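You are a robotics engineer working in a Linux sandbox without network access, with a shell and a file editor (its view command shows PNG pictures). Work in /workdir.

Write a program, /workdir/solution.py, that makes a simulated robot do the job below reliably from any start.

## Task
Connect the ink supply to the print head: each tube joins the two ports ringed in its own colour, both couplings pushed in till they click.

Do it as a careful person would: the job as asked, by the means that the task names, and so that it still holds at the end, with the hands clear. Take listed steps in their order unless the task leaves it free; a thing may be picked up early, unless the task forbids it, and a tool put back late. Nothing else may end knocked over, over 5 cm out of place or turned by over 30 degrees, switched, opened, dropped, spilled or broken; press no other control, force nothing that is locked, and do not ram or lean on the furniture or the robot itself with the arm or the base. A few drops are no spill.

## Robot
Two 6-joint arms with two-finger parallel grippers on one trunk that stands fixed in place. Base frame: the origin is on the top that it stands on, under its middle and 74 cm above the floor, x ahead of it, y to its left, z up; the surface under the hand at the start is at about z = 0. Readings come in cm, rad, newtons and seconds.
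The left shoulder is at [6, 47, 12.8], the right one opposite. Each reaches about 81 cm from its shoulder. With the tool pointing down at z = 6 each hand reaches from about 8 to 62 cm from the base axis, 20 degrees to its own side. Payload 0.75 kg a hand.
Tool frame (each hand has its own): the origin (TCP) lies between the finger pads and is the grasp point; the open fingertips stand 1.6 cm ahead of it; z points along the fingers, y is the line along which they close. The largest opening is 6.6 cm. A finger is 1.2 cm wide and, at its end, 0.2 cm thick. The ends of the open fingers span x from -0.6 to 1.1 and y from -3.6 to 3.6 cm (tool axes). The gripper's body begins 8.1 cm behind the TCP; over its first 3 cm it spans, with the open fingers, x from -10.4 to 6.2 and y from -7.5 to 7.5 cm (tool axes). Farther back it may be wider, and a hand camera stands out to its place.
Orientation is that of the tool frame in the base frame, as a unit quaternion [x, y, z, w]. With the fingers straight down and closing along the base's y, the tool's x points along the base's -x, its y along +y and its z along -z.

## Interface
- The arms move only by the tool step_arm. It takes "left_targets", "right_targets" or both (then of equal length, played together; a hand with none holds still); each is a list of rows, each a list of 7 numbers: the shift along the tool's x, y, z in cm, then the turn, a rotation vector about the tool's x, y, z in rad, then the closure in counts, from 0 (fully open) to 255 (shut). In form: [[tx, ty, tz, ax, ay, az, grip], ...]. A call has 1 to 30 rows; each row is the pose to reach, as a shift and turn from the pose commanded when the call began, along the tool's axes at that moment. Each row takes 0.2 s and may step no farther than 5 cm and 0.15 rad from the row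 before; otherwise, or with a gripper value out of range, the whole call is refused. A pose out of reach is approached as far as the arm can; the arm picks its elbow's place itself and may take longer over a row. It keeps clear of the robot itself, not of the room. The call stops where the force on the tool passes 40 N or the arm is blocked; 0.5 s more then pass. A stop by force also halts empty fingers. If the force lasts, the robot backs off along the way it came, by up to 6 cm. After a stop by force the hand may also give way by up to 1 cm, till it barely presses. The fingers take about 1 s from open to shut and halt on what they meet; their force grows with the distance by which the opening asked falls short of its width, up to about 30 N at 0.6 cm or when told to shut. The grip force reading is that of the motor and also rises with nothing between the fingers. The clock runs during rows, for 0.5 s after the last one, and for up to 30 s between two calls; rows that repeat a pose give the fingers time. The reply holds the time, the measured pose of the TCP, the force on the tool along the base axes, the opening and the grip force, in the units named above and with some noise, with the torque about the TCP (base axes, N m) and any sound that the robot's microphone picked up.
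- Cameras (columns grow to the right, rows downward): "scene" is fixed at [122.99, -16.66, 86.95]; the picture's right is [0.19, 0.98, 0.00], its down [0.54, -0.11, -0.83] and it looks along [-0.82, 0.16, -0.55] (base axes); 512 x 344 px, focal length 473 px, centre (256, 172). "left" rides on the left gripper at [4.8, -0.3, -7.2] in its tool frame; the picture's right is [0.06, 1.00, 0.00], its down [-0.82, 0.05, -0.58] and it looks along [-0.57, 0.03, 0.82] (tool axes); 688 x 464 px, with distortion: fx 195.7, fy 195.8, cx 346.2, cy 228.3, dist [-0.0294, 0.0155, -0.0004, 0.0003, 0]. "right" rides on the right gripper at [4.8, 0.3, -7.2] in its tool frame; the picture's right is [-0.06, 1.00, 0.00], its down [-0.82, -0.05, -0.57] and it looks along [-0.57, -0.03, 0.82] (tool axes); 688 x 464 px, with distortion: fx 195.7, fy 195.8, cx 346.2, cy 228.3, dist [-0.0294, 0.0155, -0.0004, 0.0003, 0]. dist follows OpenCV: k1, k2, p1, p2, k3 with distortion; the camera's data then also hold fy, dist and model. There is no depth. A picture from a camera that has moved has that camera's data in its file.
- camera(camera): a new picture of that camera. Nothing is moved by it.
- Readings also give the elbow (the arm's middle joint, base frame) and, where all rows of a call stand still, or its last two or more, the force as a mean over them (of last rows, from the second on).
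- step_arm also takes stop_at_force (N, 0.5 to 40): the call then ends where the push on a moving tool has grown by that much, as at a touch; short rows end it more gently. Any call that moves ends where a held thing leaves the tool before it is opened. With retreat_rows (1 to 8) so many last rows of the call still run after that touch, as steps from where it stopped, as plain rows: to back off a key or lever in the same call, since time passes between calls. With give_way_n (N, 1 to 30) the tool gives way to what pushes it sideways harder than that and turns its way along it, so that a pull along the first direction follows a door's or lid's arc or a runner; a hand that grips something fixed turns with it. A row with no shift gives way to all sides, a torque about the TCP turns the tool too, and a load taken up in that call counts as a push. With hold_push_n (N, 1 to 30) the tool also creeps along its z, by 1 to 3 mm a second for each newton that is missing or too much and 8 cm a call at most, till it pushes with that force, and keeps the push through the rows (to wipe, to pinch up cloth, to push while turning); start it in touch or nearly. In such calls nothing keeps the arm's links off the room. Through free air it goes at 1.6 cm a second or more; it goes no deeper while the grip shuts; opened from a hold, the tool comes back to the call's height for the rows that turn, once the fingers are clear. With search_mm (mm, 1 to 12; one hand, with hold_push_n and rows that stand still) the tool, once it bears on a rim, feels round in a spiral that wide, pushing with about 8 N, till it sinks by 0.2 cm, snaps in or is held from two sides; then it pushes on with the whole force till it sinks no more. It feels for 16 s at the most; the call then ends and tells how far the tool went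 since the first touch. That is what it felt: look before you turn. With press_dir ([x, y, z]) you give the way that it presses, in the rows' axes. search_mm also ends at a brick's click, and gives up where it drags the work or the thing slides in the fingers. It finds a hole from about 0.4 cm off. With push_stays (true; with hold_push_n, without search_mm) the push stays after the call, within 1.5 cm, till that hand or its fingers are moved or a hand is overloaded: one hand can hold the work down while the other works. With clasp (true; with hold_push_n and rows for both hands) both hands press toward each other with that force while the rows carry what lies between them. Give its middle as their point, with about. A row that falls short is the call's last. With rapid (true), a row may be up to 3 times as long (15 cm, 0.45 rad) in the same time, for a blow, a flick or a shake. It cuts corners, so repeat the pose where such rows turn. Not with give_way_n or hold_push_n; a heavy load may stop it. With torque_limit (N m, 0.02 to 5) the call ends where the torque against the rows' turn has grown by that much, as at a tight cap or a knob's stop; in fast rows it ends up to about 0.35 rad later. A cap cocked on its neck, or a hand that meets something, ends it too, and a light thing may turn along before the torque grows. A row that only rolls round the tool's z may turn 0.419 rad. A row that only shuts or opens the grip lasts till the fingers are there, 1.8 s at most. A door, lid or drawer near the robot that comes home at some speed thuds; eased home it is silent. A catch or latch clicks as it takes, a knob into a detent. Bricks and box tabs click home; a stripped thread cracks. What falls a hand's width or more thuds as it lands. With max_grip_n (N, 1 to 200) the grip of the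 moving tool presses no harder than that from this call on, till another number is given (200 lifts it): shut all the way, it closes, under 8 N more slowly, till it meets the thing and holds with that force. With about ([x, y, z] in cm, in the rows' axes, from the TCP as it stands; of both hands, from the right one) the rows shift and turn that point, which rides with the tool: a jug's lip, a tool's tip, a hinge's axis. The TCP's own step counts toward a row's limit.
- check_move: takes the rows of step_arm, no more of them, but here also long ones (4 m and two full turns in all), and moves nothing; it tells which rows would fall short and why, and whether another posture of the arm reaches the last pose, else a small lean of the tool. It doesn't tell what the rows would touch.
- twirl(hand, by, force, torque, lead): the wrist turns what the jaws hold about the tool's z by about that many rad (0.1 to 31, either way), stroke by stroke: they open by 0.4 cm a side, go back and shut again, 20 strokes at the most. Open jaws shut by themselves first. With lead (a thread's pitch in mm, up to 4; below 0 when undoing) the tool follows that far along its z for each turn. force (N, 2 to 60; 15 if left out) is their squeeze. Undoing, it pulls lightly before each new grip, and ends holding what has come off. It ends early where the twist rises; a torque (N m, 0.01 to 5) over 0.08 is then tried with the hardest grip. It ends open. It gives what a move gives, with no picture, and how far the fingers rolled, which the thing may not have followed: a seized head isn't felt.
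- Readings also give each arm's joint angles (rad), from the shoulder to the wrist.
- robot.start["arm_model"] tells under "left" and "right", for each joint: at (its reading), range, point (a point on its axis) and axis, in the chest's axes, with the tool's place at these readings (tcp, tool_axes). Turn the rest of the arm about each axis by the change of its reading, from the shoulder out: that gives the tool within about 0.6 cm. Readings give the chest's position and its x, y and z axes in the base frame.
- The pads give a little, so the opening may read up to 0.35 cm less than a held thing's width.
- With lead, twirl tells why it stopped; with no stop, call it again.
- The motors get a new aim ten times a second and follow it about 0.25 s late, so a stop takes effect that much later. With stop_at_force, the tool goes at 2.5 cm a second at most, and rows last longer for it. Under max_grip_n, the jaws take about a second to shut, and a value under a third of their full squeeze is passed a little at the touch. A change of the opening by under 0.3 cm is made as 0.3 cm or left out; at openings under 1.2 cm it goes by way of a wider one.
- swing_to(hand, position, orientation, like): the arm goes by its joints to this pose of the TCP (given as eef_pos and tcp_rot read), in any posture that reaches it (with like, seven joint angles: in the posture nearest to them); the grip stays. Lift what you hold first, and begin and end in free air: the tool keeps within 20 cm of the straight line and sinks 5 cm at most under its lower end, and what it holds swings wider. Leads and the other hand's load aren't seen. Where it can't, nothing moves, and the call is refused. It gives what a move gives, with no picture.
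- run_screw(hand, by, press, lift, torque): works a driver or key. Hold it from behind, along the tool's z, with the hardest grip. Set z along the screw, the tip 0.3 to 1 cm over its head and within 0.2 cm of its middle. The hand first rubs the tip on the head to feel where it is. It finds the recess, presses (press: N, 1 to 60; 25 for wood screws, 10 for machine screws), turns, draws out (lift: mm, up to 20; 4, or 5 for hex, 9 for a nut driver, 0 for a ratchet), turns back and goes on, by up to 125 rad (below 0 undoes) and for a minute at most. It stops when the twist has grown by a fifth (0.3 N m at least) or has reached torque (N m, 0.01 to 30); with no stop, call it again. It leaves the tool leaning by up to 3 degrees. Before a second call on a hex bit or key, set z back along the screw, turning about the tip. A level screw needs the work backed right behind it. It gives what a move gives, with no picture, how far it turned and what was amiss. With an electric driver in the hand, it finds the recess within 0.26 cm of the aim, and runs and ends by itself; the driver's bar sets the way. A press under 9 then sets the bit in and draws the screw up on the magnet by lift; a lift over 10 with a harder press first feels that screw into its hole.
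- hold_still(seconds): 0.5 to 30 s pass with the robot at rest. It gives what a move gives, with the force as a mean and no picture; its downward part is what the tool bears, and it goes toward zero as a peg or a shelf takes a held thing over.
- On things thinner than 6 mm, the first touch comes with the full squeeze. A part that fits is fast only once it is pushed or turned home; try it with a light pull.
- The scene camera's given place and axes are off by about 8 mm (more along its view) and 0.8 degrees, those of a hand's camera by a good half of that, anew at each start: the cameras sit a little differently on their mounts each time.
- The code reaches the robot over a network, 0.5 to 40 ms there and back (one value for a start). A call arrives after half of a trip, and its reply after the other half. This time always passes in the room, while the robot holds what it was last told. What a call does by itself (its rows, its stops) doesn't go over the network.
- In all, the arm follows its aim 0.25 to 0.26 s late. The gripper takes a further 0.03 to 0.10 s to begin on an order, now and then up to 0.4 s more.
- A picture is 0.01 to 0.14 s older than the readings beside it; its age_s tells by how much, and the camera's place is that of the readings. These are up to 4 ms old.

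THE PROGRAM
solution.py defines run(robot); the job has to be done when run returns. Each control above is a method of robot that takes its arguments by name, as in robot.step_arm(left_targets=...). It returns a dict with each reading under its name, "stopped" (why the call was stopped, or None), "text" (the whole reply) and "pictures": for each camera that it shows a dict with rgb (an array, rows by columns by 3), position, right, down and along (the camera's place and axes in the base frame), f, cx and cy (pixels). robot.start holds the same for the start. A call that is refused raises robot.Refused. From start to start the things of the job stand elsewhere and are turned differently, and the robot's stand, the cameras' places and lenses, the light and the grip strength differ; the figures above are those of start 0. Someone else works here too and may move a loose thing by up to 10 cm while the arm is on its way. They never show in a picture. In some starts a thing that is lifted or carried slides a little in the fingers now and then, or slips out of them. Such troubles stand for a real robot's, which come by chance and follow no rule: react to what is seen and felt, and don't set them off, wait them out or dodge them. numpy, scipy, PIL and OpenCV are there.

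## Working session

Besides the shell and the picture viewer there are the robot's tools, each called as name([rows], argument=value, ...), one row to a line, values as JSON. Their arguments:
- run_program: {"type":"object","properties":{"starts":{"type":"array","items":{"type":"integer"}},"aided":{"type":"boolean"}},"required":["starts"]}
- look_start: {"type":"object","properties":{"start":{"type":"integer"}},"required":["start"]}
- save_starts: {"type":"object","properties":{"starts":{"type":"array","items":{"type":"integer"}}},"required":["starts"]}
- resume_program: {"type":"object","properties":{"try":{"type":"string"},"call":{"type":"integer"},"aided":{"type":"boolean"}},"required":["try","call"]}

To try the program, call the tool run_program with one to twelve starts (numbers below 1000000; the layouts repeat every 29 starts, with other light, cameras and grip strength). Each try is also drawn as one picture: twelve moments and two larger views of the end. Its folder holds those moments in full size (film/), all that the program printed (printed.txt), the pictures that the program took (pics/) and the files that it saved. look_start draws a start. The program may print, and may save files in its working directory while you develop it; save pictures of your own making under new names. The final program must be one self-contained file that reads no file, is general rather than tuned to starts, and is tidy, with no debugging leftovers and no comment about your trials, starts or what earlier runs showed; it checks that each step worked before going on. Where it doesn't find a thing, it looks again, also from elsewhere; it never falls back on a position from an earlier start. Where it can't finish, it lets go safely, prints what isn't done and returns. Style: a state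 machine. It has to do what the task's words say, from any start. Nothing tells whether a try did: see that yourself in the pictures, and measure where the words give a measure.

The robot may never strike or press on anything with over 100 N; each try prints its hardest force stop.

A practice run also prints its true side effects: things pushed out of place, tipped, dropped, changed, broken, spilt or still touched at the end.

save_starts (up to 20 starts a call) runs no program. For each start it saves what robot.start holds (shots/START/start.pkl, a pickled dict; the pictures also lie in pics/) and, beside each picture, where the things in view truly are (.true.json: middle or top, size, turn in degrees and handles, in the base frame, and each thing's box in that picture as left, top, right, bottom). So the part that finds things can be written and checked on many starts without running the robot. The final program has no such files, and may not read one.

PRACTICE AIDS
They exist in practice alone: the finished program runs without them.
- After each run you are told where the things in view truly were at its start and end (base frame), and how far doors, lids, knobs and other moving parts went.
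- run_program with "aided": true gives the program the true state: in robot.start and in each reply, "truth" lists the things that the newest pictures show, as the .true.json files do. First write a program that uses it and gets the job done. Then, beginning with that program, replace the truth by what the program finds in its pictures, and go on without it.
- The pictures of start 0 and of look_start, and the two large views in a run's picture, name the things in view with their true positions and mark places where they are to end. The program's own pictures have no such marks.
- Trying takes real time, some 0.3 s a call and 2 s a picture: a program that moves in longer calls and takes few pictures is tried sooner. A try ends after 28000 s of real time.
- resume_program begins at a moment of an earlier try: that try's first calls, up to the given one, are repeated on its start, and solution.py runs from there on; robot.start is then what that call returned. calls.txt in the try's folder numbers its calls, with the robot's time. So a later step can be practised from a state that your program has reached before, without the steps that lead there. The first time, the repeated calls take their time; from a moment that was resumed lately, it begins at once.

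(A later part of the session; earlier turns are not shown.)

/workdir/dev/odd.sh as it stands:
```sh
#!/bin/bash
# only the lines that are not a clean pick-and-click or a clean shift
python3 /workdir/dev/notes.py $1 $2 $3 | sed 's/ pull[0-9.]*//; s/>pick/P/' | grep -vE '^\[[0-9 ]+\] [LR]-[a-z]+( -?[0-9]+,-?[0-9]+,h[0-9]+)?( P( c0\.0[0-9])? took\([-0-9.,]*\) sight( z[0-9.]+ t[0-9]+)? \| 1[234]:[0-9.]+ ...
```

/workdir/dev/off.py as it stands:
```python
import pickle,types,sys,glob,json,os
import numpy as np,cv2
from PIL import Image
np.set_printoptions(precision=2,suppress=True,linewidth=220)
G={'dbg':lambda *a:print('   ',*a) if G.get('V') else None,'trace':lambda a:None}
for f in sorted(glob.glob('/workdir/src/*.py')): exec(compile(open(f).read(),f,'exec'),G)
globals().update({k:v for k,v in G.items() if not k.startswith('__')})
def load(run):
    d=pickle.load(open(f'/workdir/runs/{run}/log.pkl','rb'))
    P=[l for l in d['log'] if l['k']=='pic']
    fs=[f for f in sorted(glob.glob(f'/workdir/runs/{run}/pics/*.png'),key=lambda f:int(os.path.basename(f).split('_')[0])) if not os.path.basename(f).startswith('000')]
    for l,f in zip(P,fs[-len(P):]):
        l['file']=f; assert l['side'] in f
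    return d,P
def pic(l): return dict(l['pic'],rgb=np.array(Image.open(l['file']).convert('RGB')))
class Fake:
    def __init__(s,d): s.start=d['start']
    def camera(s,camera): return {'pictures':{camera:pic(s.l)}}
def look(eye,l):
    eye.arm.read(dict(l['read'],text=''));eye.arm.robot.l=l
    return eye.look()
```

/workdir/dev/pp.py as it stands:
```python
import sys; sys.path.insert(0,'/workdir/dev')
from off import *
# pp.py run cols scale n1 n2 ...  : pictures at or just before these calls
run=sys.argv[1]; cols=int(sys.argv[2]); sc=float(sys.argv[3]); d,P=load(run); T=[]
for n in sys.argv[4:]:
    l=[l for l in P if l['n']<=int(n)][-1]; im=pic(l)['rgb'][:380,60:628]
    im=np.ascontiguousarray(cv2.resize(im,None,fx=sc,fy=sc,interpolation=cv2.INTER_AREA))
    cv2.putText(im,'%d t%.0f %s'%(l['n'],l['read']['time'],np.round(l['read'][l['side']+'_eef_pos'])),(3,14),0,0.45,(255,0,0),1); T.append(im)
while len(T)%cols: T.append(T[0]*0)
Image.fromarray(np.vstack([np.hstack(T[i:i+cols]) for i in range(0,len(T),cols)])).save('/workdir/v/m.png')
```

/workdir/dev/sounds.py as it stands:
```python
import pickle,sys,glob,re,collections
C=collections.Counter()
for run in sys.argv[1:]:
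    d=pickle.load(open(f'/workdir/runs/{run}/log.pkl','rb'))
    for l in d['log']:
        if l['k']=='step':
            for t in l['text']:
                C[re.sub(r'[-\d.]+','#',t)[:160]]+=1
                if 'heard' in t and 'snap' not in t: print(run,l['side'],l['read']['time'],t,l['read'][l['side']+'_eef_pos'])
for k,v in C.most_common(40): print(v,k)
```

run_program(starts=[3040,3041,3042,3043,3044,3046,3047,3054,3057,3060,3065,3069])

```text
start 3040: the program ran to its end; ended at 700 s after 534 calls; force stops 0; side effects: none; picture: runs/031_start3040/film.png
truly, at the start (base frame, cm): yellow ink tube middle [41.5, 13.0, 0.3]; yellow coupling middle [43.1, -13.2, 0.7], turned -176.0 degrees; yellow coupling middle [39.9, 39.2, 0.7], turned 3.0 degrees; black ink tube middle [37.5, -7.9, 0.3]; black coupling middle [36.2, -34.2, 0.7], turned 179.0 degrees; black coupling middle [38.9, 18.3, 0.7], turned -3.0 degrees; green ink tube middle [36.4, 0.8, 0.3]; green coupling middle [38.1, -25.3, 0.8], turned 105.0 degrees; green coupling middle [36.0, 27.1, 0.7], turned -1.0 degrees; pink ink tube middle [30.4, -1.9, 0.3]; pink coupling middle [30.3, -28.2, 0.7], turned 0.0 degrees; pink coupling middle [30.4, 24.4, 0.7], turned 180.0 degrees; white ink tube middle [27.2, 0.2, 0.3]; white coupling middle [27.2, -26.1, 0.7], turned -167.0 degrees; white coupling middle [27.1, 26.4, 0.7], turned 0.0 degrees; blue ink tube middle [19.7, -8.4, 0.3]
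truly, at the end (base frame, cm): yellow ink tube middle [26.5, 5.0, 2.6]; yellow coupling middle [17.2, -14.3, 4.0], turned 115.0 degrees; yellow coupling middle [17.2, 24.5, 4.0], turned 91.0 degrees; black ink tube middle [26.7, -8.0, 2.4]; black coupling middle [17.2, -27.7, 4.0], turned -91.0 degrees; black coupling middle [17.2, 9.3, 4.0], turned -92.0 degrees; green ink tube middle [27.3, 3.5, 2.1]; green coupling middle [17.2, -5.3, 4.0], turned 93.0 degrees; green coupling middle [17.2, 20.7, 4.0], turned 90.0 degrees; pink ink tube middle [29.7, -6.4, 1.6]; pink coupling middle [17.2, -18.8, 4.0], turned 91.0 degrees; pink coupling middle [17.2, 5.5, 4.0], turned -35.0 degrees; white ink tube middle [29.7, 1.1, 1.5]; white coupling middle [17.2, -9.8, 4.0], turned 98.0 degrees; white coupling middle [17.2, 13.1, 4.0], turned 89.0 degrees; blue ink tube middle [25.4, -3.2, 1.7]
calls 534 sim 699.6 real 1098 cpu 15

start 3041: the program ran to its end; ended at 730 s after 560 calls; force stops 0; side effects: none; picture: runs/031_start3041/film.png
truly, at the start (base frame, cm): yellow ink tube middle [41.3, 11.4, 0.5]; yellow coupling middle [41.0, -14.8, 0.7], turned -179.0 degrees; yellow coupling middle [41.8, 37.7, 0.7], turned 2.0 degrees; black ink tube middle [43.6, -2.2, 0.6]; black coupling middle [46.1, -28.3, 0.7], turned -172.0 degrees; black coupling middle [40.4, 23.8, 0.7], turned 17.0 degrees; green ink tube middle [35.1, 7.1, 0.3]; green coupling middle [34.8, -19.2, 0.7], turned 180.0 degrees; green coupling middle [35.4, 33.4, 0.7], turned -180.0 degrees; pink ink tube middle [24.8, -12.0, 0.3]; pink coupling middle [26.7, -38.1, 0.7], turned 178.0 degrees; pink coupling middle [21.6, 14.0, 0.7], turned -179.0 degrees; white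 ink tube middle [25.1, 10.1, 0.3]; white coupling middle [28.2, -16.0, 0.7], turned 5.0 degrees; white coupling middle [21.9, 36.1, 0.7], turned 6.0 degrees; blue ink tube middle [25.3, -4.9, 0.5]
truly, at the end (base frame, cm): yellow ink tube middle [25.5, 5.0, 3.2]; yellow coupling middle [17.2, -14.2, 4.0], turned -93.0 degrees; yellow coupling middle [17.2, 24.5, 4.0], turned -1.0 degrees; black ink tube middle [26.4, -9.5, 2.9]; black coupling middle [17.2, -27.8, 4.0], turned -90.0 degrees; black coupling middle [17.2, 9.3, 4.0], turned -90.0 degrees; green ink tube middle [29.5, 7.4, 1.7]; green coupling middle [17.2, -5.3, 4.0], turned -108.0 degrees; green coupling middle [17.2, 20.7, 4.0], turned 86.0 degrees; pink ink tube middle [27.5, -4.6, 1.9]; pink coupling middle [17.2, -18.8, 4.0], turned 95.0 degrees; pink coupling middle [17.2, 5.5, 4.0], turned 92.0 degrees; white ink tube middle [27.6, 1.3, 1.7]; white coupling middle [17.3, -9.8, 4.0], turned -93.0 degrees; white coupling middle [17.2, 13.1, 4.0], turned -89.0 degrees; blue ink tube middle [26.0, -2.9, 1.8]
calls 560 sim 730.1 real 1156 cpu 17

start 3042: the program ran to its end; ended at 624 s after 482 calls; force stops 0; side effects: none; picture: runs/031_start3042/film.png
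truly, at the start (base frame, cm): yellow ink tube middle [40.9, 7.3, 0.3]; yellow coupling middle [41.9, -18.9, 0.7], turned -178.0 degrees; yellow coupling middle [40.0, 33.6, 0.7], turned 2.0 degrees; black ink tube middle [35.6, -6.0, 0.3]; black coupling middle [34.3, -32.2, 0.7], turned 177.0 degrees; black coupling middle [37.0, 20.3, 0.7], turned -3.0 degrees; green ink tube middle [37.6, 0.1, 0.3]; green coupling middle [36.2, -26.1, 0.7], turned 177.0 degrees; green coupling middle [39.0, 26.4, 0.7], turned 178.0 degrees; pink ink tube middle [30.6, -4.2, 0.4]; pink coupling middle [28.8, -30.4, 0.7], turned 175.0 degrees; pink coupling middle [29.2, 21.8, 0.8], turned 26.0 degrees; white ink tube middle [31.8, 15.6, 0.3]; white coupling middle [26.7, -10.2, 0.7], turned 171.0 degrees; white coupling middle [36.5, 41.4, 0.7], turned -10.0 degrees; blue ink tube middle [22.9, 0.6, 0.3]
truly, at the end (base frame, cm): yellow ink tube middle [26.5, 5.0, 2.9]; yellow coupling middle [17.2, -14.3, 4.0], turned -91.0 degrees; yellow coupling middle [17.2, 24.5, 4.0], turned 91.0 degrees; black ink tube middle [27.2, -9.3, 2.4]; black coupling middle [17.2, -27.7, 4.0], turned -126.0 degrees; black coupling middle [17.2, 9.3, 4.0], turned 98.0 degrees; green ink tube middle [29.6, 7.8, 1.9]; green coupling middle [17.2, -5.3, 4.0], turned 91.0 degrees; green coupling middle [17.2, 20.7, 4.0], turned -97.0 degrees; pink ink tube middle [29.6, -6.2, 1.6]; pink coupling middle [17.2, -18.8, 4.0], turned -95.0 degrees; pink coupling middle [17.2, 5.5, 4.0], turned -86.0 degrees; white ink tube middle [29.8, 1.5, 1.6]; white coupling middle [17.2, -9.8, 4.0], turned 92.0 degrees; white coupling middle [17.2, 13.1, 4.0], turned 70.0 degrees; blue ink tube middle [25.3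, -3.2, 1.7]
calls 482 sim 624.2 real 975 cpu 13

start 3043: the program ran to its end; ended at 771 s after 591 calls; force stops 0; side effects: none; picture: runs/031_start3043/film.png
truly, at the start (base frame, cm): yellow ink tube middle [44.5, 3.8, 0.3]; yellow coupling middle [44.5, -22.5, 0.7], turned -180.0 degrees; yellow coupling middle [44.6, 30.0, 0.7], turned 0.0 degrees; black ink tube middle [32.6, -14.3, 0.3]; black coupling middle [28.9, -40.2, 0.7], turned -10.0 degrees; black coupling middle [40.7, 10.1, 0.7], turned 133.0 degrees; green ink tube middle [38.0, 3.7, 0.3]; green coupling middle [35.3, -22.0, 0.7], turned 161.0 degrees; green coupling middle [39.4, 29.7, 0.7], turned 168.0 degrees; pink ink tube middle [30.3, -2.5, 0.3]; pink coupling middle [29.1, -28.8, 0.7], turned -3.0 degrees; pink coupling middle [31.4, 23.7, 0.7], turned 178.0 degrees; white ink tube middle [26.0, 11.1, 0.3]; white coupling middle [18.6, -14.1, 0.7], turned -17.0 degrees; white coupling middle [32.4, 36.6, 0.7], turned -16.0 degrees; blue ink tube middle [21.8, 5.3, 0.4]
truly, at the end (base frame, cm): yellow ink tube middle [26.6, 5.7, 2.6]; yellow coupling middle [17.2, -14.3, 4.0], turned 90.0 degrees; yellow coupling middle [17.2, 24.5, 4.0], turned 87.0 degrees; black ink tube middle [27.0, -9.1, 2.2]; black coupling middle [17.2, -27.8, 4.0], turned -98.0 degrees; black coupling middle [17.2, 9.3, 4.0], turned -89.0 degrees; green ink tube middle [29.6, 7.8, 1.6]; green coupling middle [17.2, -5.3, 4.0], turned 101.0 degrees; green coupling middle [17.2, 20.7, 4.0], turned 88.0 degrees; pink ink tube middle [29.6, -6.4, 1.5]; pink coupling middle [17.2, -18.8, 4.0], turned -91.0 degrees; pink coupling middle [17.2, 5.5, 4.0], turned -89.0 degrees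; white ink tube middle [27.0, 1.1, 1.9]; white coupling middle [17.2, -9.8, 4.0], turned 89.0 degrees; white coupling middle [17.2, 13.1, 4.0], turned 90.0 degrees; blue ink tube middle [25.8, -3.2, 1.8]
calls 591 sim 771.3 real 1179 cpu 15

start 3044: the program ran to its end; ended at 581 s after 457 calls; force stops 0; side effects: none; picture: runs/031_start3044/film.png
truly, at the start (base frame, cm): yellow ink tube middle [43.3, 9.0, 0.3]; yellow coupling middle [42.6, -17.3, 0.7], turned 179.0 degrees; yellow coupling middle [44.0, 35.3, 0.7], turned -2.0 degrees; black ink tube middle [40.4, -5.1, 0.3]; black coupling middle [40.9, -31.4, 0.7], turned -179.0 degrees; black coupling middle [40.2, 21.2, 0.7], turned 1.0 degrees; green ink tube middle [33.7, 14.6, 0.3]; green coupling middle [37.0, -11.4, 0.7], turned -168.0 degrees; green coupling middle [32.9, 40.8, 0.7], turned 1.0 degrees; pink ink tube middle [32.2, -7.6, 0.4]; pink coupling middle [32.2, -33.6, 0.7], turned 2.0 degrees; pink coupling middle [38.1, 17.4, 0.7], turned 148.0 degrees; white ink tube middle [28.0, 13.6, 0.3]; white coupling middle [28.5, -12.6, 0.7], turned -118.0 degrees; white coupling middle [27.3, 39.9, 0.7], turned 0.0 degrees; blue ink tube middle [25.7, 6.0, 0.4]
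truly, at the end (base frame, cm): yellow ink tube middle [26.6, 5.0, 3.0]; yellow coupling middle [17.2, -14.2, 4.0], turned -91.0 degrees; yellow coupling middle [17.2, 24.5, 4.0], turned 90.0 degrees; black ink tube middle [27.2, -9.1, 2.6]; black coupling middle [17.2, -27.8, 4.0], turned -130.0 degrees; black coupling middle [17.3, 9.3, 3.9], turned -76.0 degrees; green ink tube middle [29.6, 7.7, 1.8]; green coupling middle [17.2, -5.3, 4.0], turned 93.0 degrees; green coupling middle [17.2, 20.7, 4.0], turned -78.0 degrees; pink ink tube middle [29.7, -6.8, 1.7]; pink coupling middle [17.2, -18.8, 4.0], turned 93.0 degrees; pink coupling middle [17.2, 5.5, 4.0], turned 90.0 degrees; white ink tube middle [29.6, 2.5, 1.7]; white coupling middle [17.2, -9.8, 4.0], turned 90.0 degrees; white coupling middle [17.2, 13.1, 4.0], turned 12.0 degrees; blue ink tube middle [25.6, -3.3, 2.0]
calls 457 sim 580.8 real 938 cpu 13

start 3046: the program ran to its end; ended at 663 s after 522 calls; force stops 0; side effects: none; picture: runs/031_start3046/film.png
truly, at the start (base frame, cm): yellow ink tube middle [42.8, 3.1, 0.3]; yellow coupling middle [43.6, -23.2, 0.7], turned -178.0 degrees; yellow coupling middle [42.1, 29.4, 0.7], turned 2.0 degrees; black ink tube middle [39.9, -4.7, 0.3]; black coupling middle [40.4, -31.0, 0.7], turned -179.0 degrees; black coupling middle [39.5, 21.6, 0.7], turned 1.0 degrees; green ink tube middle [32.8, 10.1, 0.3]; green coupling middle [33.1, -16.1, 0.7], turned -179.0 degrees; green coupling middle [32.5, 36.4, 0.7], turned -178.0 degrees; pink ink tube middle [25.6, -5.5, 0.4]; pink coupling middle [31.5, -30.3, 0.7], turned -3.0 degrees; pink coupling middle [17.1, 19.1, 0.7], turned -171.0 degrees; white ink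 tube middle [28.8, 3.2, 0.5]; white coupling middle [24.1, -20.7, 0.7], turned 140.0 degrees; white coupling middle [19.1, 25.7, 0.7], turned 45.0 degrees; blue ink tube middle [22.8, 6.4, 0.3]
truly, at the end (base frame, cm): yellow ink tube middle [26.5, 5.1, 2.8]; yellow coupling middle [17.2, -14.3, 4.0], turned 88.0 degrees; yellow coupling middle [17.2, 24.5, 4.0], turned 89.0 degrees; black ink tube middle [27.2, -9.3, 2.5]; black coupling middle [17.2, -27.8, 4.0], turned -106.0 degrees; black coupling middle [17.2, 9.3, 4.0], turned 90.0 degrees; green ink tube middle [29.5, 7.0, 1.8]; green coupling middle [17.2, -5.3, 4.0], turned 95.0 degrees; green coupling middle [17.2, 20.7, 4.0], turned 88.0 degrees; pink ink tube middle [29.6, -6.4, 1.6]; pink coupling middle [17.2, -18.8, 4.0], turned -90.0 degrees; pink coupling middle [17.2, 5.5, 4.0], turned -88.0 degrees; white ink tube middle [29.9, 1.3, 1.7]; white coupling middle [17.2, -9.8, 4.0], turned 96.0 degrees; white coupling middle [17.2, 13.1, 4.0], turned 89.0 degrees; blue ink tube middle [25.4, -3.1, 1.7]
calls 522 sim 662.6 real 1043 cpu 15

start 3047: the program ran to its end; ended at 653 s after 502 calls; force stops 0; side effects: none; picture: runs/031_start3047/film.png
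truly, at the start (base frame, cm): yellow ink tube middle [37.3, 11.7, 0.3]; yellow coupling middle [46.9, -12.6, 0.7], turned 20.0 degrees; yellow coupling middle [32.4, 37.0, 0.7], turned 178.0 degrees; black ink tube middle [39.7, 5.8, 0.4]; black coupling middle [37.6, -20.2, 0.7], turned 180.0 degrees; black coupling middle [39.3, 31.8, 0.7], turned 13.0 degrees; green ink tube middle [37.6, 2.1, 0.3]; green coupling middle [41.2, -22.7, 0.7], turned 167.0 degrees; green coupling middle [33.7, 26.9, 0.7], turned 47.0 degrees; pink ink tube middle [25.2, -7.9, 0.4]; pink coupling middle [30.2, -33.6, 0.7], turned 8.0 degrees; pink coupling middle [17.5, 17.1, 0.7], turned -158.0 degrees; white ink tube middle [25.4, 9.9, 0.4]; white coupling middle [23.9, -16.1, 0.7], turned 152.0 degrees; white coupling middle [24.0, 36.2, 0.7], turned 3.0 degrees; blue ink tube middle [21.4, 0.5, 0.3]
truly, at the end (base frame, cm): yellow ink tube middle [26.8, 5.1, 2.7]; yellow coupling middle [17.2, -14.2, 4.0], turned 90.0 degrees; yellow coupling middle [17.3, 24.4, 4.0], turned 91.0 degrees; black ink tube middle [27.0, -9.1, 2.3]; black coupling middle [17.2, -27.8, 4.0], turned -96.0 degrees; black coupling middle [17.2, 9.3, 4.0], turned -90.0 degrees; green ink tube middle [28.3, 5.9, 2.2]; green coupling middle [17.2, -5.3, 4.0], turned -125.0 degrees; green coupling middle [17.2, 20.7, 4.0], turned 85.0 degrees; pink ink tube middle [29.6, -6.0, 1.6]; pink coupling middle [17.2, -18.8, 4.0], turned -93.0 degrees; pink coupling middle [17.2, 5.5, 4.0], turned 83.0 degrees; white ink tube middle [29.3, -0.6, 1.9]; white coupling middle [17.2, -9.8, 4.0], turned -81.0 degrees; white coupling middle [17.2, 13.1, 4.0], turned 91.0 degrees; blue ink tube middle [25.5,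 -3.2, 1.7]
calls 502 sim 653.0 real 1090 cpu 14

start 3054: the program ran to its end; ended at 732 s after 560 calls; force stops 0; side effects: none; picture: runs/031_start3054/film.png
truly, at the start (base frame, cm): yellow ink tube middle [38.7, 10.9, 0.3]; yellow coupling middle [42.1, -14.7, 0.7], turned 174.0 degrees; yellow coupling middle [35.7, 36.4, 0.7], turned -9.0 degrees; black ink tube middle [38.1, -4.7, 0.4]; black coupling middle [38.8, -30.8, 0.7], turned -178.0 degrees; black coupling middle [43.6, 20.1, 0.7], turned 93.0 degrees; green ink tube middle [24.4, 11.1, 0.4]; green coupling middle [18.0, -13.8, 0.7], turned 153.0 degrees; green coupling middle [24.1, 37.1, 0.7], turned 6.0 degrees; pink ink tube middle [33.4, -5.8, 0.3]; pink coupling middle [34.4, -32.1, 0.7], turned 2.0 degrees; pink coupling middle [32.2, 20.5, 0.7], turned -177.0 degrees; white ink tube middle [29.3, 6.4, 0.3]; white coupling middle [29.8, -19.8, 0.7], turned -166.0 degrees; white coupling middle [28.9, 32.7, 0.7], turned 1.0 degrees; blue ink tube middle [22.6, 1.3, 0.3]
truly, at the end (base frame, cm): yellow ink tube middle [26.6, 4.9, 2.9]; yellow coupling middle [17.2, -14.2, 4.0], turned 107.0 degrees; yellow coupling middle [17.2, 24.4, 4.0], turned 87.0 degrees; black ink tube middle [27.3, -8.6, 2.6]; black coupling middle [17.2, -27.8, 3.9], turned 91.0 degrees; black coupling middle [17.3, 9.3, 4.0], turned 90.0 degrees; green ink tube middle [29.5, 7.3, 1.6]; green coupling middle [17.2, -5.3, 4.0], turned 91.0 degrees; green coupling middle [17.2, 20.7, 4.0], turned -81.0 degrees; pink ink tube middle [29.0, -9.0, 1.9]; pink coupling middle [17.2, -18.8, 4.0], turned -98.0 degrees; pink coupling middle [17.2, 5.5, 4.0], turned -90.0 degrees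; white ink tube middle [29.9, 1.9, 1.6]; white coupling middle [17.2, -9.8, 3.9], turned 107.0 degrees; white coupling middle [17.2, 13.1, 4.0], turned 89.0 degrees; blue ink tube middle [25.4, -3.3, 1.6]
calls 560 sim 732.0 real 1228 cpu 15

start 3057: the program ran to its end; ended at 630 s after 483 calls; force stops 0; side effects: none; picture: runs/031_start3057/film.png
truly, at the start (base frame, cm): yellow ink tube middle [41.7, 7.9, 0.3]; yellow coupling middle [42.8, -18.4, 0.7], turned -177.0 degrees; yellow coupling middle [40.6, 34.2, 0.7], turned 2.0 degrees; black ink tube middle [41.0, -2.4, 0.3]; black coupling middle [42.5, -28.6, 0.7], turned -177.0 degrees; black coupling middle [39.7, 23.8, 0.7], turned -174.0 degrees; green ink tube middle [24.5, 10.5, 0.3]; green coupling middle [18.6, -15.0, 0.8], turned -9.0 degrees; green coupling middle [27.9, 36.5, 0.7], turned 172.0 degrees; pink ink tube middle [34.9, -6.1, 0.3]; pink coupling middle [37.0, -32.3, 0.7], turned 5.0 degrees; pink coupling middle [32.7, 20.1, 0.7], turned -175.0 degrees; white ink tube middle [19.8, 4.7, 0.3]; white coupling middle [17.2, -20.9, 0.7], turned 157.0 degrees; white coupling middle [18.2, 30.9, 0.7], turned 5.0 degrees; blue ink tube middle [23.6, -6.3, 0.4]
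truly, at the end (base frame, cm): yellow ink tube middle [26.6, 5.1, 2.8]; yellow coupling middle [17.2, -14.3, 4.0], turned 96.0 degrees; yellow coupling middle [17.2, 24.5, 4.0], turned 90.0 degrees; black ink tube middle [27.1, -9.2, 2.4]; black coupling middle [17.2, -27.8, 4.0], turned 124.0 degrees; black coupling middle [17.2, 9.3, 4.0], turned 90.0 degrees; green ink tube middle [27.4, 5.6, 1.6]; green coupling middle [17.2, -5.3, 4.0], turned 91.0 degrees; green coupling middle [17.2, 20.7, 4.0], turned 90.0 degrees; pink ink tube middle [28.9, -3.9, 1.7]; pink coupling middle [17.2, -18.8, 3.9], turned 105.0 degrees; pink coupling middle [17.2, 5.5, 4.0], turned -85.0 degrees; white ink tube middle [29.1, 0.7, 1.8]; white coupling middle [17.2, -9.8, 4.0], turned -90.0 degrees; white coupling middle [17.2, 13.1, 4.0], turned -90.0 degrees; blue ink tube middle [25.8, -2.9, 1.7]
calls 483 sim 630.3 real 1037 cpu 14

start 3060: the program ran to its end; ended at 1084 s after 837 calls; force stops 1, the hardest at 40 N; side effects: none; picture: runs/031_start3060/film.png
truly, at the start (base frame, cm): yellow ink tube middle [42.3, 12.7, 0.3]; yellow coupling middle [43.7, -13.6, 0.7], turned -177.0 degrees; yellow coupling middle [41.0, 38.9, 0.7], turned 3.0 degrees; black ink tube middle [38.8, 0.3, 0.3]; black coupling middle [38.4, -26.0, 0.7], turned 179.0 degrees; black coupling middle [39.3, 26.5, 0.7], turned -1.0 degrees; green ink tube middle [34.1, 5.1, 0.3]; green coupling middle [34.6, -21.2, 0.7], turned -179.0 degrees; green coupling middle [33.7, 31.3, 0.7], turned -178.0 degrees; pink ink tube middle [22.1, 3.6, 0.5]; pink coupling middle [16.9, -21.9, 0.7], turned 177.0 degrees; pink coupling middle [24.7, 29.0, 0.7], turned 14.0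 degrees; white ink tube middle [21.8, 10.4, 0.4]; white coupling middle [24.7, -15.6, 0.7], turned 180.0 degrees; white coupling middle [21.6, 36.1, 0.7], turned -15.0 degrees; blue ink tube middle [21.6, -2.8, 0.3]
truly, at the end (base frame, cm): yellow ink tube middle [26.3, 5.2, 3.0]; yellow coupling middle [17.2, -14.2, 4.0], turned -84.0 degrees; yellow coupling middle [17.3, 24.5, 3.9], turned -74.0 degrees; black ink tube middle [25.9, -9.8, 2.8]; black coupling middle [17.2, -27.7, 3.9], turned 100.0 degrees; black coupling middle [17.2, 9.3, 4.0], turned 90.0 degrees; green ink tube middle [29.6, 7.8, 1.7]; green coupling middle [17.2, -5.3, 4.0], turned 90.0 degrees; green coupling middle [17.2, 20.7, 4.0], turned 87.0 degrees; pink ink tube middle [29.4, -6.1, 1.5]; pink coupling middle [17.2, -18.8, 4.0], turned 92.0 degrees; pink coupling middle [17.2, 5.5, 4.0], turned 88.0 degrees; white ink tube middle [29.4, 0.1, 1.7]; white coupling middle [17.2, -9.8, 4.0], turned -90.0 degrees; white coupling middle [17.2, 13.1, 4.0], turned -89.0 degrees; blue ink tube middle [25.3, -3.3, 1.7]
calls 837 sim 1083.7 real 1842 cpu 23

start 3065: the program ran to its end; ended at 778 s after 576 calls; force stops 0; side effects: none; picture: runs/031_start3065/film.png
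truly, at the start (base frame, cm): yellow ink tube middle [42.6, 1.5, 0.3]; yellow coupling middle [42.7, -24.8, 0.7], turned -180.0 degrees; yellow coupling middle [42.5, 27.8, 0.7], turned 0.0 degrees; black ink tube middle [38.6, -8.7, 0.3]; black coupling middle [37.9, -34.9, 0.7], turned 179.0 degrees; black coupling middle [39.4, 17.6, 0.7], turned -2.0 degrees; green ink tube middle [26.8, 7.8, 0.4]; green coupling middle [17.6, -16.8, 0.7], turned 160.0 degrees; green coupling middle [37.8, 31.4, 0.7], turned 131.0 degrees; pink ink tube middle [30.7, -9.4, 0.3]; pink coupling middle [28.3, -35.4, 0.7], turned -4.0 degrees; pink coupling middle [37.4, 15.7, 0.7], turned 153.0 degrees; white ink tube middle [30.4, 13.3, 0.3]; white coupling middle [27.1, -12.8, 0.7], turned 175.0 degrees; white coupling middle [33.7, 39.3, 0.7], turned -8.0 degrees; blue ink tube middle [21.0, -5.3, 0.4]
truly, at the end (base frame, cm): yellow ink tube middle [26.6, 5.0, 2.9]; yellow coupling middle [17.2, -14.3, 4.0], turned 90.0 degrees; yellow coupling middle [17.2, 24.5, 4.0], turned 89.0 degrees; black ink tube middle [27.2, -9.2, 2.7]; black coupling middle [17.2, -27.7, 4.0], turned -64.0 degrees; black coupling middle [17.2, 9.3, 4.0], turned 90.0 degrees; green ink tube middle [27.7, 4.2, 1.7]; green coupling middle [17.2, -5.3, 4.0], turned -91.0 degrees; green coupling middle [17.2, 20.7, 4.0], turned -90.0 degrees; pink ink tube middle [29.6, -6.0, 2.0]; pink coupling middle [17.2, -18.8, 4.0], turned -90.0 degrees; pink coupling middle [17.2, 5.5, 4.0], turned -90.0 degrees; white ink tube middle [29.9, 1.3, 1.7]; white coupling middle [17.2, -9.8, 4.0], turned 90.0 degrees; white coupling middle [17.2, 13.1, 4.0], turned 89.0 degrees; blue ink tube middle [25.4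, -2.6, 1.7]
calls 576 sim 777.8 real 1227 cpu 16

start 3069: the program ran to its end; ended at 705 s after 538 calls; force stops 0; side effects: none; picture: runs/031_start3069/film.png
truly, at the start (base frame, cm): yellow ink tube middle [41.5, 13.0, 0.3]; yellow coupling middle [43.1, -13.2, 0.7], turned -176.0 degrees; yellow coupling middle [39.9, 39.2, 0.7], turned 3.0 degrees; black ink tube middle [37.5, -7.9, 0.3]; black coupling middle [36.2, -34.2, 0.7], turned 179.0 degrees; black coupling middle [38.9, 18.3, 0.7], turned -3.0 degrees; green ink tube middle [36.4, 0.8, 0.3]; green coupling middle [38.1, -25.3, 0.8], turned 105.0 degrees; green coupling middle [36.0, 27.1, 0.7], turned -1.0 degrees; pink ink tube middle [30.4, -1.9, 0.3]; pink coupling middle [30.3, -28.2, 0.7], turned 0.0 degrees; pink coupling middle [30.4, 24.4, 0.7], turned 180.0 degrees; white ink tube middle [27.2, 0.2, 0.3]; white coupling middle [27.2, -26.1, 0.7], turned -167.0 degrees; white coupling middle [27.1, 26.4, 0.7], turned 0.0 degrees; blue ink tube middle [19.7, -8.4, 0.3]
truly, at the end (base frame, cm): yellow ink tube middle [26.5, 5.0, 2.7]; yellow coupling middle [17.2, -14.3, 4.0], turned -119.0 degrees; yellow coupling middle [17.2, 24.5, 4.0], turned 90.0 degrees; black ink tube middle [26.7, -7.9, 2.6]; black coupling middle [17.2, -27.7, 4.0], turned -82.0 degrees; black coupling middle [17.2, 9.3, 4.0], turned -90.0 degrees; green ink tube middle [27.4, 3.6, 2.3]; green coupling middle [17.2, -5.3, 4.0], turned -94.0 degrees; green coupling middle [17.2, 20.7, 4.0], turned -90.0 degrees; pink ink tube middle [29.7, -6.5, 1.6]; pink coupling middle [17.2, -18.8, 4.0], turned 94.0 degrees; pink coupling middle [17.2, 5.5, 4.0], turned -87.0 degrees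; white ink tube middle [29.8, 1.4, 1.6]; white coupling middle [17.2, -9.8, 4.0], turned 88.0 degrees; white coupling middle [17.2, 13.1, 4.0], turned 89.0 degrees; blue ink tube middle [25.2, -3.1, 1.8]
calls 538 sim 704.5 real 1104 cpu 15
```

```bash
cd /workdir; grep -l "Not done" runs/031_*/printed.txt; dev/odd.sh 031_start3060 | cut -c1-520; python3 dev/sounds.py $(ls runs | grep ^031_) | cut -c1-200; grep -n "force on the tool pa\|blocked" runs/031_*/notes.txt | cut -c1-260
```

```text
===== 031_start3060
[119 159] R-pink 18,-22,h264 >shift >tug at 22,-6,h243 haul 31,2,h243 took(-0.13,0.35)
[227 298] R-pink 26,-29,h246 P took(-0.18,1.25) sight | 6:0.12 o0.26 6:0.27 8:0.30 10:0.43 12:0.45 14:0.49 13:0.68 13:0.64 14:1.12 >back_out >lay_back to 34,-28,h-85/0.6
[318 418] L-blue 27,21,h96 P took(0.17,1.28) sight | 6:-0.05 o0.19 12:0.90* OK
[347 455] R-white 27,-20,h249 P c0.19 >tug at 30,-13,h252 c0.12 to 33,-27,h-94/0.3 took(0.06,0.26)
[365 478] R-white 28,-19,h159 P c0.20 >tug at 34,-20,h216 c0.32 to 33,-29,h-121/0.4 took(0.01,0.09)
[383 502] R-white 35,-32,h284 P took(-0.19,1.25) sight | 6:0.09 o0.22 6:0.28 8:0.28 10:0.28 12:0.28 14:0.32 13:0.88 13:0.83 14:0.87 >back_out sight | 6:0.78 8:0.89 10:0.89 12:0.89 14:0.88 13:0.91 13:0.88 14:0.90 >back_out sight | 6:0.82 8:0.80 10:0.80 12:0.80 14:0.80 13:0.82 13:0.75 14:0.81 >back_out >lay_back to 32,-30,h-92/0.4
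[453 591] R-white 31,-32,h290 P took(-0.15,1.25) sight | 6:0.09 o0.14 6:0.15 o0.16 6:0.20 8:0.24 10:0.39 12:0.44 14:0.49 13:0.59 13:0.67 14:0.92 >back_out sight | 6:-0.14 o0.08 6:0.12 8:0.13 10:0.16 12:0.20 14:0.25 13:0.61 13:0.58 14:0.59! >back_out sight | 6:0.04 o0.05 6:0.06 o0.05 6:0.07 8:0.07 10:0.08 12:0.16 | 6:0.17 8:0.17 10:0.20 12:0.19 14:0.22 >back_out >lay_back to 33,-28,h-57/0.2
[535 698] R-white 33,-28,h302 P took(-0.12,1.25) sight | 6:0.04 o0.15 12:0.83* OK
[580 760] L-white 33,25,h111 P took(0.09,1.25) sight | 6:0.15 o0.16 12:0.85* OK
[608 796] L-green 34,30,h107 P took(-0.09,1.25) sight | 6:-0.09 o0.06 12:0.88* OK
[679 884] R-black 40,-27,h267 P took(0.30,1.25) >shift to 33,-27,h-113/0.2 took(-0.03,1.25)
[702 912] R-black 33,-27,h244 P took(-0.18,1.25) sight | 6:-0.06 o0.11 12:0.81* OK
[748 972] L-black 32,12,h113 P took(-0.04,1.25) sight | 6:0.13 o0.15 12:0.82* OK
[801 1040] R-yellow 36,-21,h280 P took(-0.17,1.25) sight | 12:1.00* OK >check_ports {{}} >check_ports {{}} >check_ports >finish
031_start3043 right 229.2 heard: thud [28.15, -26.31, 1.66]
275 stops so far: #, the hardest at # N
144 heard: snap
114 stopped in row # (right hand): the force on the tool changed by as much as was asked; the commanded pose now lies on the row's line, as far along as the tool go
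104 stopped in row # (left hand): the force on the tool changed by as much as was asked; the commanded pose now lies on the row's line, as far along as the tool got
1 heard: thud
1 stopped in row # (left hand): the held thing left the tool; the commanded pose is now the measured one
1 stopped in row # (right hand): the force on the tool passed its limit at # N (the readings are from after the stop); the commanded pose is now the measured one
1 stopped in row # (right hand): the held thing left the tool; the commanded pose is now the measured one
runs/031_start3060/notes.txt:372:[500 656] shove 14 0.59 [0.02 0.56] [ 0.7  -0.73 -1.31] [-0.3, 1.1, -1.2]  stopped in row 9 (right hand): the force on the tool passed  
```

```bash
cd /workdir && python3 dev/notes.py 031_start3043 50 330 | cut -c1-200; awk -F'[][ ]' '$3>=205 && $3<=240' runs/031_start3043/notes.txt | cut -c1-200; python3 - <<'E'
import pickle,glob
for f in sorted(glob.glob('/workdir/runs/03[01]_*/log.pkl')+glob.glob('/workdir/runs/02[46]_*/log.pkl')):
    d=pickle.load(open(f,'rb'))
    for l in d['log']:
        if l['k']=='step' and any('left the tool' in t or 'thud' in t for t in l['text']):
            print(f.split('/')[3], l['side'], l['read']['time'], l['read'][l['side']+'_eef_pos'], l['read'][l['side']+'_opening'], [t[:60] for t in l['text'] if 'left the tool' in t or 'thud' in t])
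E
```

```text
===== 031_start3043
[63 86] L-yellow 44,29,h91 >shift to 42,26,h100/0.8 took(-0.15,1.25)
[78 106] L-yellow 42,26,h101
[83 114] R-blue 27,-19,h286
[87 117] R-white 18,-14,h255 >shift [15 -24]  to 34,-27,h-68/0.8 took(-0.01,1.24)
[102 137] R-white 34,-27,h291
[107 146] L-black 40,10,h59
[111 150] L-blue 19,30,h107 >shift [-15 8]  to 27,28,h73/0.6 took(0.06,1.26)
[126 169] L-blue 27,29,h73
[130 176] L-blue 27,29,h73 >pick took(-0.07,1.26) sight | 6:0.07 o0.27 12:0.94* OK
[159 215] R-blue 28,-26,h266 >pick c0.31 >shift c0.31 to 25,-26,h-104/0.2 took(-0.30,1.25)
[176 236] R-blue 25,-26,h257 >pick took(-0.24,1.25) sight | 12:0.94* OK
[202 271] L-white 29,23,h84 >pick c0.18 >shift c0.16 to 27,25,h92/0.1 took(-0.01,1.25)
[219 292] L-white 26,25,h92 >pick took(-0.12,1.26) sight | 6:0.02 o0.19 12:0.88*
[151 205] round 0.15 0.27 [-0.01  0.01] 
[152 206] shove 6 0.37 [-0.  0.] [ 0.24 -0.07  0.53] [15.6, -9.7, -5.6]   
[152 206] STATE push left blue
[153 207] shove 8 0.42 [-0.01  0.04] [ 0.24 -0.18  0.53] [12.5, -4.0, -8.7]   
[154 208] shove 10 0.46 [-0.01  0.04] [ 0.35 -0.18  0.49] [15.0, -4.6, -11.3]   
[155 209] shove 12 0.94 [0.03 0.04] [ 0.55  0.06 -0.42] [17.8, -6.3, -8.5] SNAP  
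[155 209] STATE release left blue
[158 212] HOME ('left', 'blue') 
[158 212] STATE choose left blue
[159 215] STATE find right blue
[163 218] found [ 27.71 -26.3    4.64]
[163 218] STATE pick right blue
[165 223] close [ 27.73 -26.31   4.65] [ 0.02 -0.01  0.01] 0.31
[165 223] STATE shift right blue
[167 225] close [ 27.78 -26.16   4.66] [0.05 0.14 0.01] 0.31
[167 225] style [0. 0.] False
[167 225] spot [ 24.64 -26.    -1.81] 0.20
[171 230] took -0.30 1.25 33.40 [-0.23  0.05 -0.18]
[174 234] put 1.25
[176 236] STATE find right blue
026_start3016 right 349.1 [25.39, -23.38, 5.09] 0.0 ['stopped in row 3 (right hand): the held thing left the tool;']
030_start3026 right 647.3 [43.81, -10.43, 5.3] 0.0 ['stopped in row 3 (right hand): the held thing left the tool;']
031_start3043 right 229.2 [28.15, -26.31, 1.66] 1.25 ['heard: thud']
031_start3046 left 545.5 [38.77, 10.64, 7.44] 0.0 ['stopped in row 3 (left hand): the held thing left the tool; ']
031_start3069 right 619.7 [39.42, -26.5, 4.61] 0.0 ['stopped in row 9 (right hand): the held thing left the tool;']
```

```bash
cd /workdir && python3 dev/pp.py 031_start3043 2 1.0 161 167 178 182; sed -n 165,175p runs/031_start3043/calls.txt | cut -c1-200
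```

```text
165 222.7 s camera
166 225.2 s step_arm
167 225.2 s camera
168 226.7 s step_arm
169 227.8 s step_arm
170 229.2 s step_arm
171 229.9 s step_arm
172 231.4 s step_arm
173 232.8 s step_arm
174 233.9 s step_arm
175 234.9 s step_arm
```

View /workdir/v/m.png

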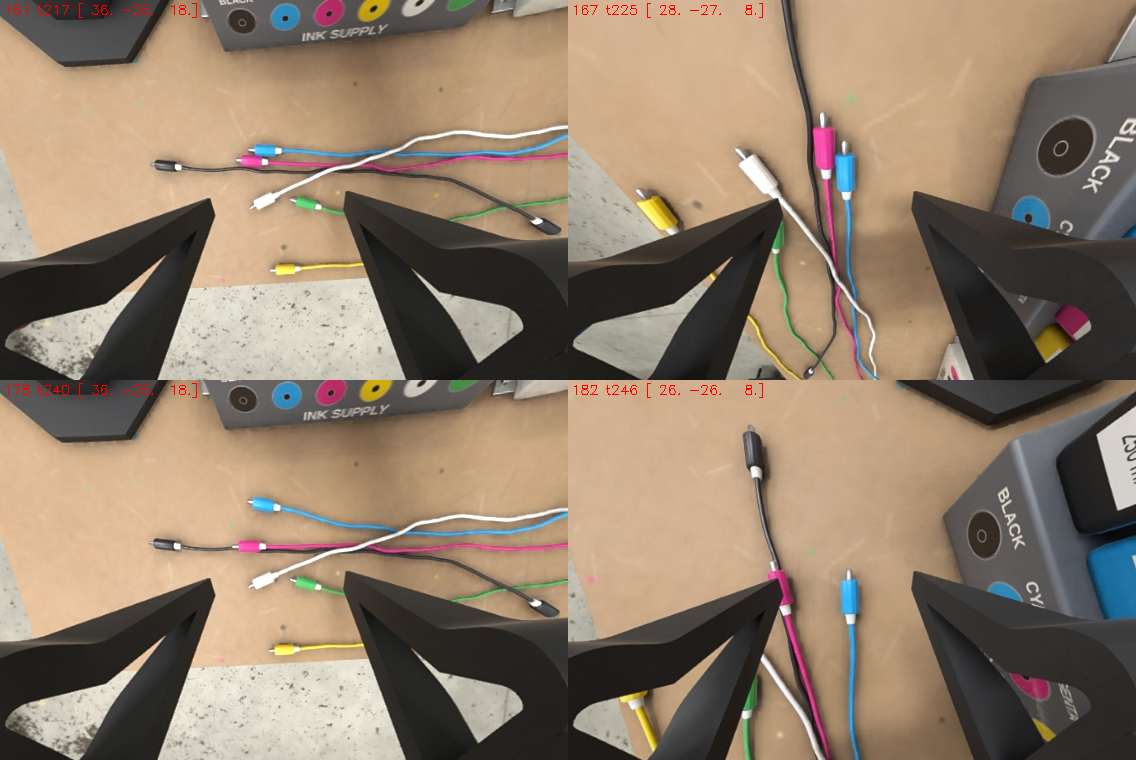

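```bash
cd /workdir && python3 dev/notes.py 030_start3026 600 740 | cut -c1-220;  python3 dev/notes.py 031_start3046 500 640 | cut -c1-220; python3 dev/notes.py 031_start3069 580 700 | cut -c1-220; awk -F'[][ ]' '$3>=530 && $3<=560' runs/031_start3046/notes.txt | cut -c1-200
```

```text
===== 030_start3026 took(-0.16,1.27) sight | 6:0.14 o0.24 14:0.96* OK
[472 624] R-yellow 44,-14,h276 >pick took(0.65,1.23) >shift to 40,-27,h-95/0.6 took(0.58,1.09) DROPPED
[494 652] R-yellow 44,-13,h276 >pick took(0.12,1.25) sight | 6:0.14 o0.33 14:1.11* OK
[524 695] L-yellow 40,28,h88 >pick took(-0.09,1.27) sight | 12:0.89* OK >check_ports {{}} >check_ports {{}} >check_ports >finish
===== 031_start3046 sight | 6:-0.02 o0.17 12:0.87* OK
[411 522] L-black 40,16,h90 >pick took(0.20,1.26) >shift to 39,16,h95/1.7 took(0.59,1.06) DROPPED
[433 549] L-black 40,15,h90 >pick took(-0.09,1.26) sight | 14:0.92* OK
[459 584] L-yellow 42,31,h93 >pick took(-0.19,1.24) sight | 12:0.96* OK
[485 616] R-yellow 43,-16,h282 >pick took(-0.08,1.26) sight |
===== 031_start3069 6:-0.02 o0.12 6:0.12 o0.14 12:0.82* OK
[452 593] R-yellow 42,-13,h276 >pick took(0.18,1.25) >shift to 39,-27,h-95/0.6 took(0.67,1.06) DROPPED
[474 622] R-yellow 41,-27,h273 >pick took(-0.11,1.25) sight | 12:0.99* OK
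[501 659] L-yellow 40,26,h87 >pick took(-0.18,1.25) sight | 6:0.10 o0.21 12:0.91* OK >check_ports {{}} >check_ports
[417 530] close [40.05 15.65  1.55] [ 0.16  0.09 -0.02] 0.00
[419 533] touch [-0.07  0.12  0.08] stopped in row 4 (left hand): the force on the tool changed by as much [-3.9, 5.2, -1.0]
[421 535] took 0.20 1.26 33.00 [-0.04  0.11  0.19]
[423 537] STATE shift left black
[425 539] close [40.04 15.4   1.56] [-0.01 -0.25  0.01] 0.00
[425 539] style [0. 0.] False
[425 539] spot [38.6  16.    1.65] 1.73
[429 544] took 0.59 1.06 33.10 [-0.01 -0.23  0.58]
[431 547] put 0.00
[433 549] STATE find left black
[437 555] found [39.96 15.49  1.57]
[437 555] STATE pick left black
[439 559] close [40.17 15.6   1.56] [ 0.2   0.11 -0.01] 0.00
```

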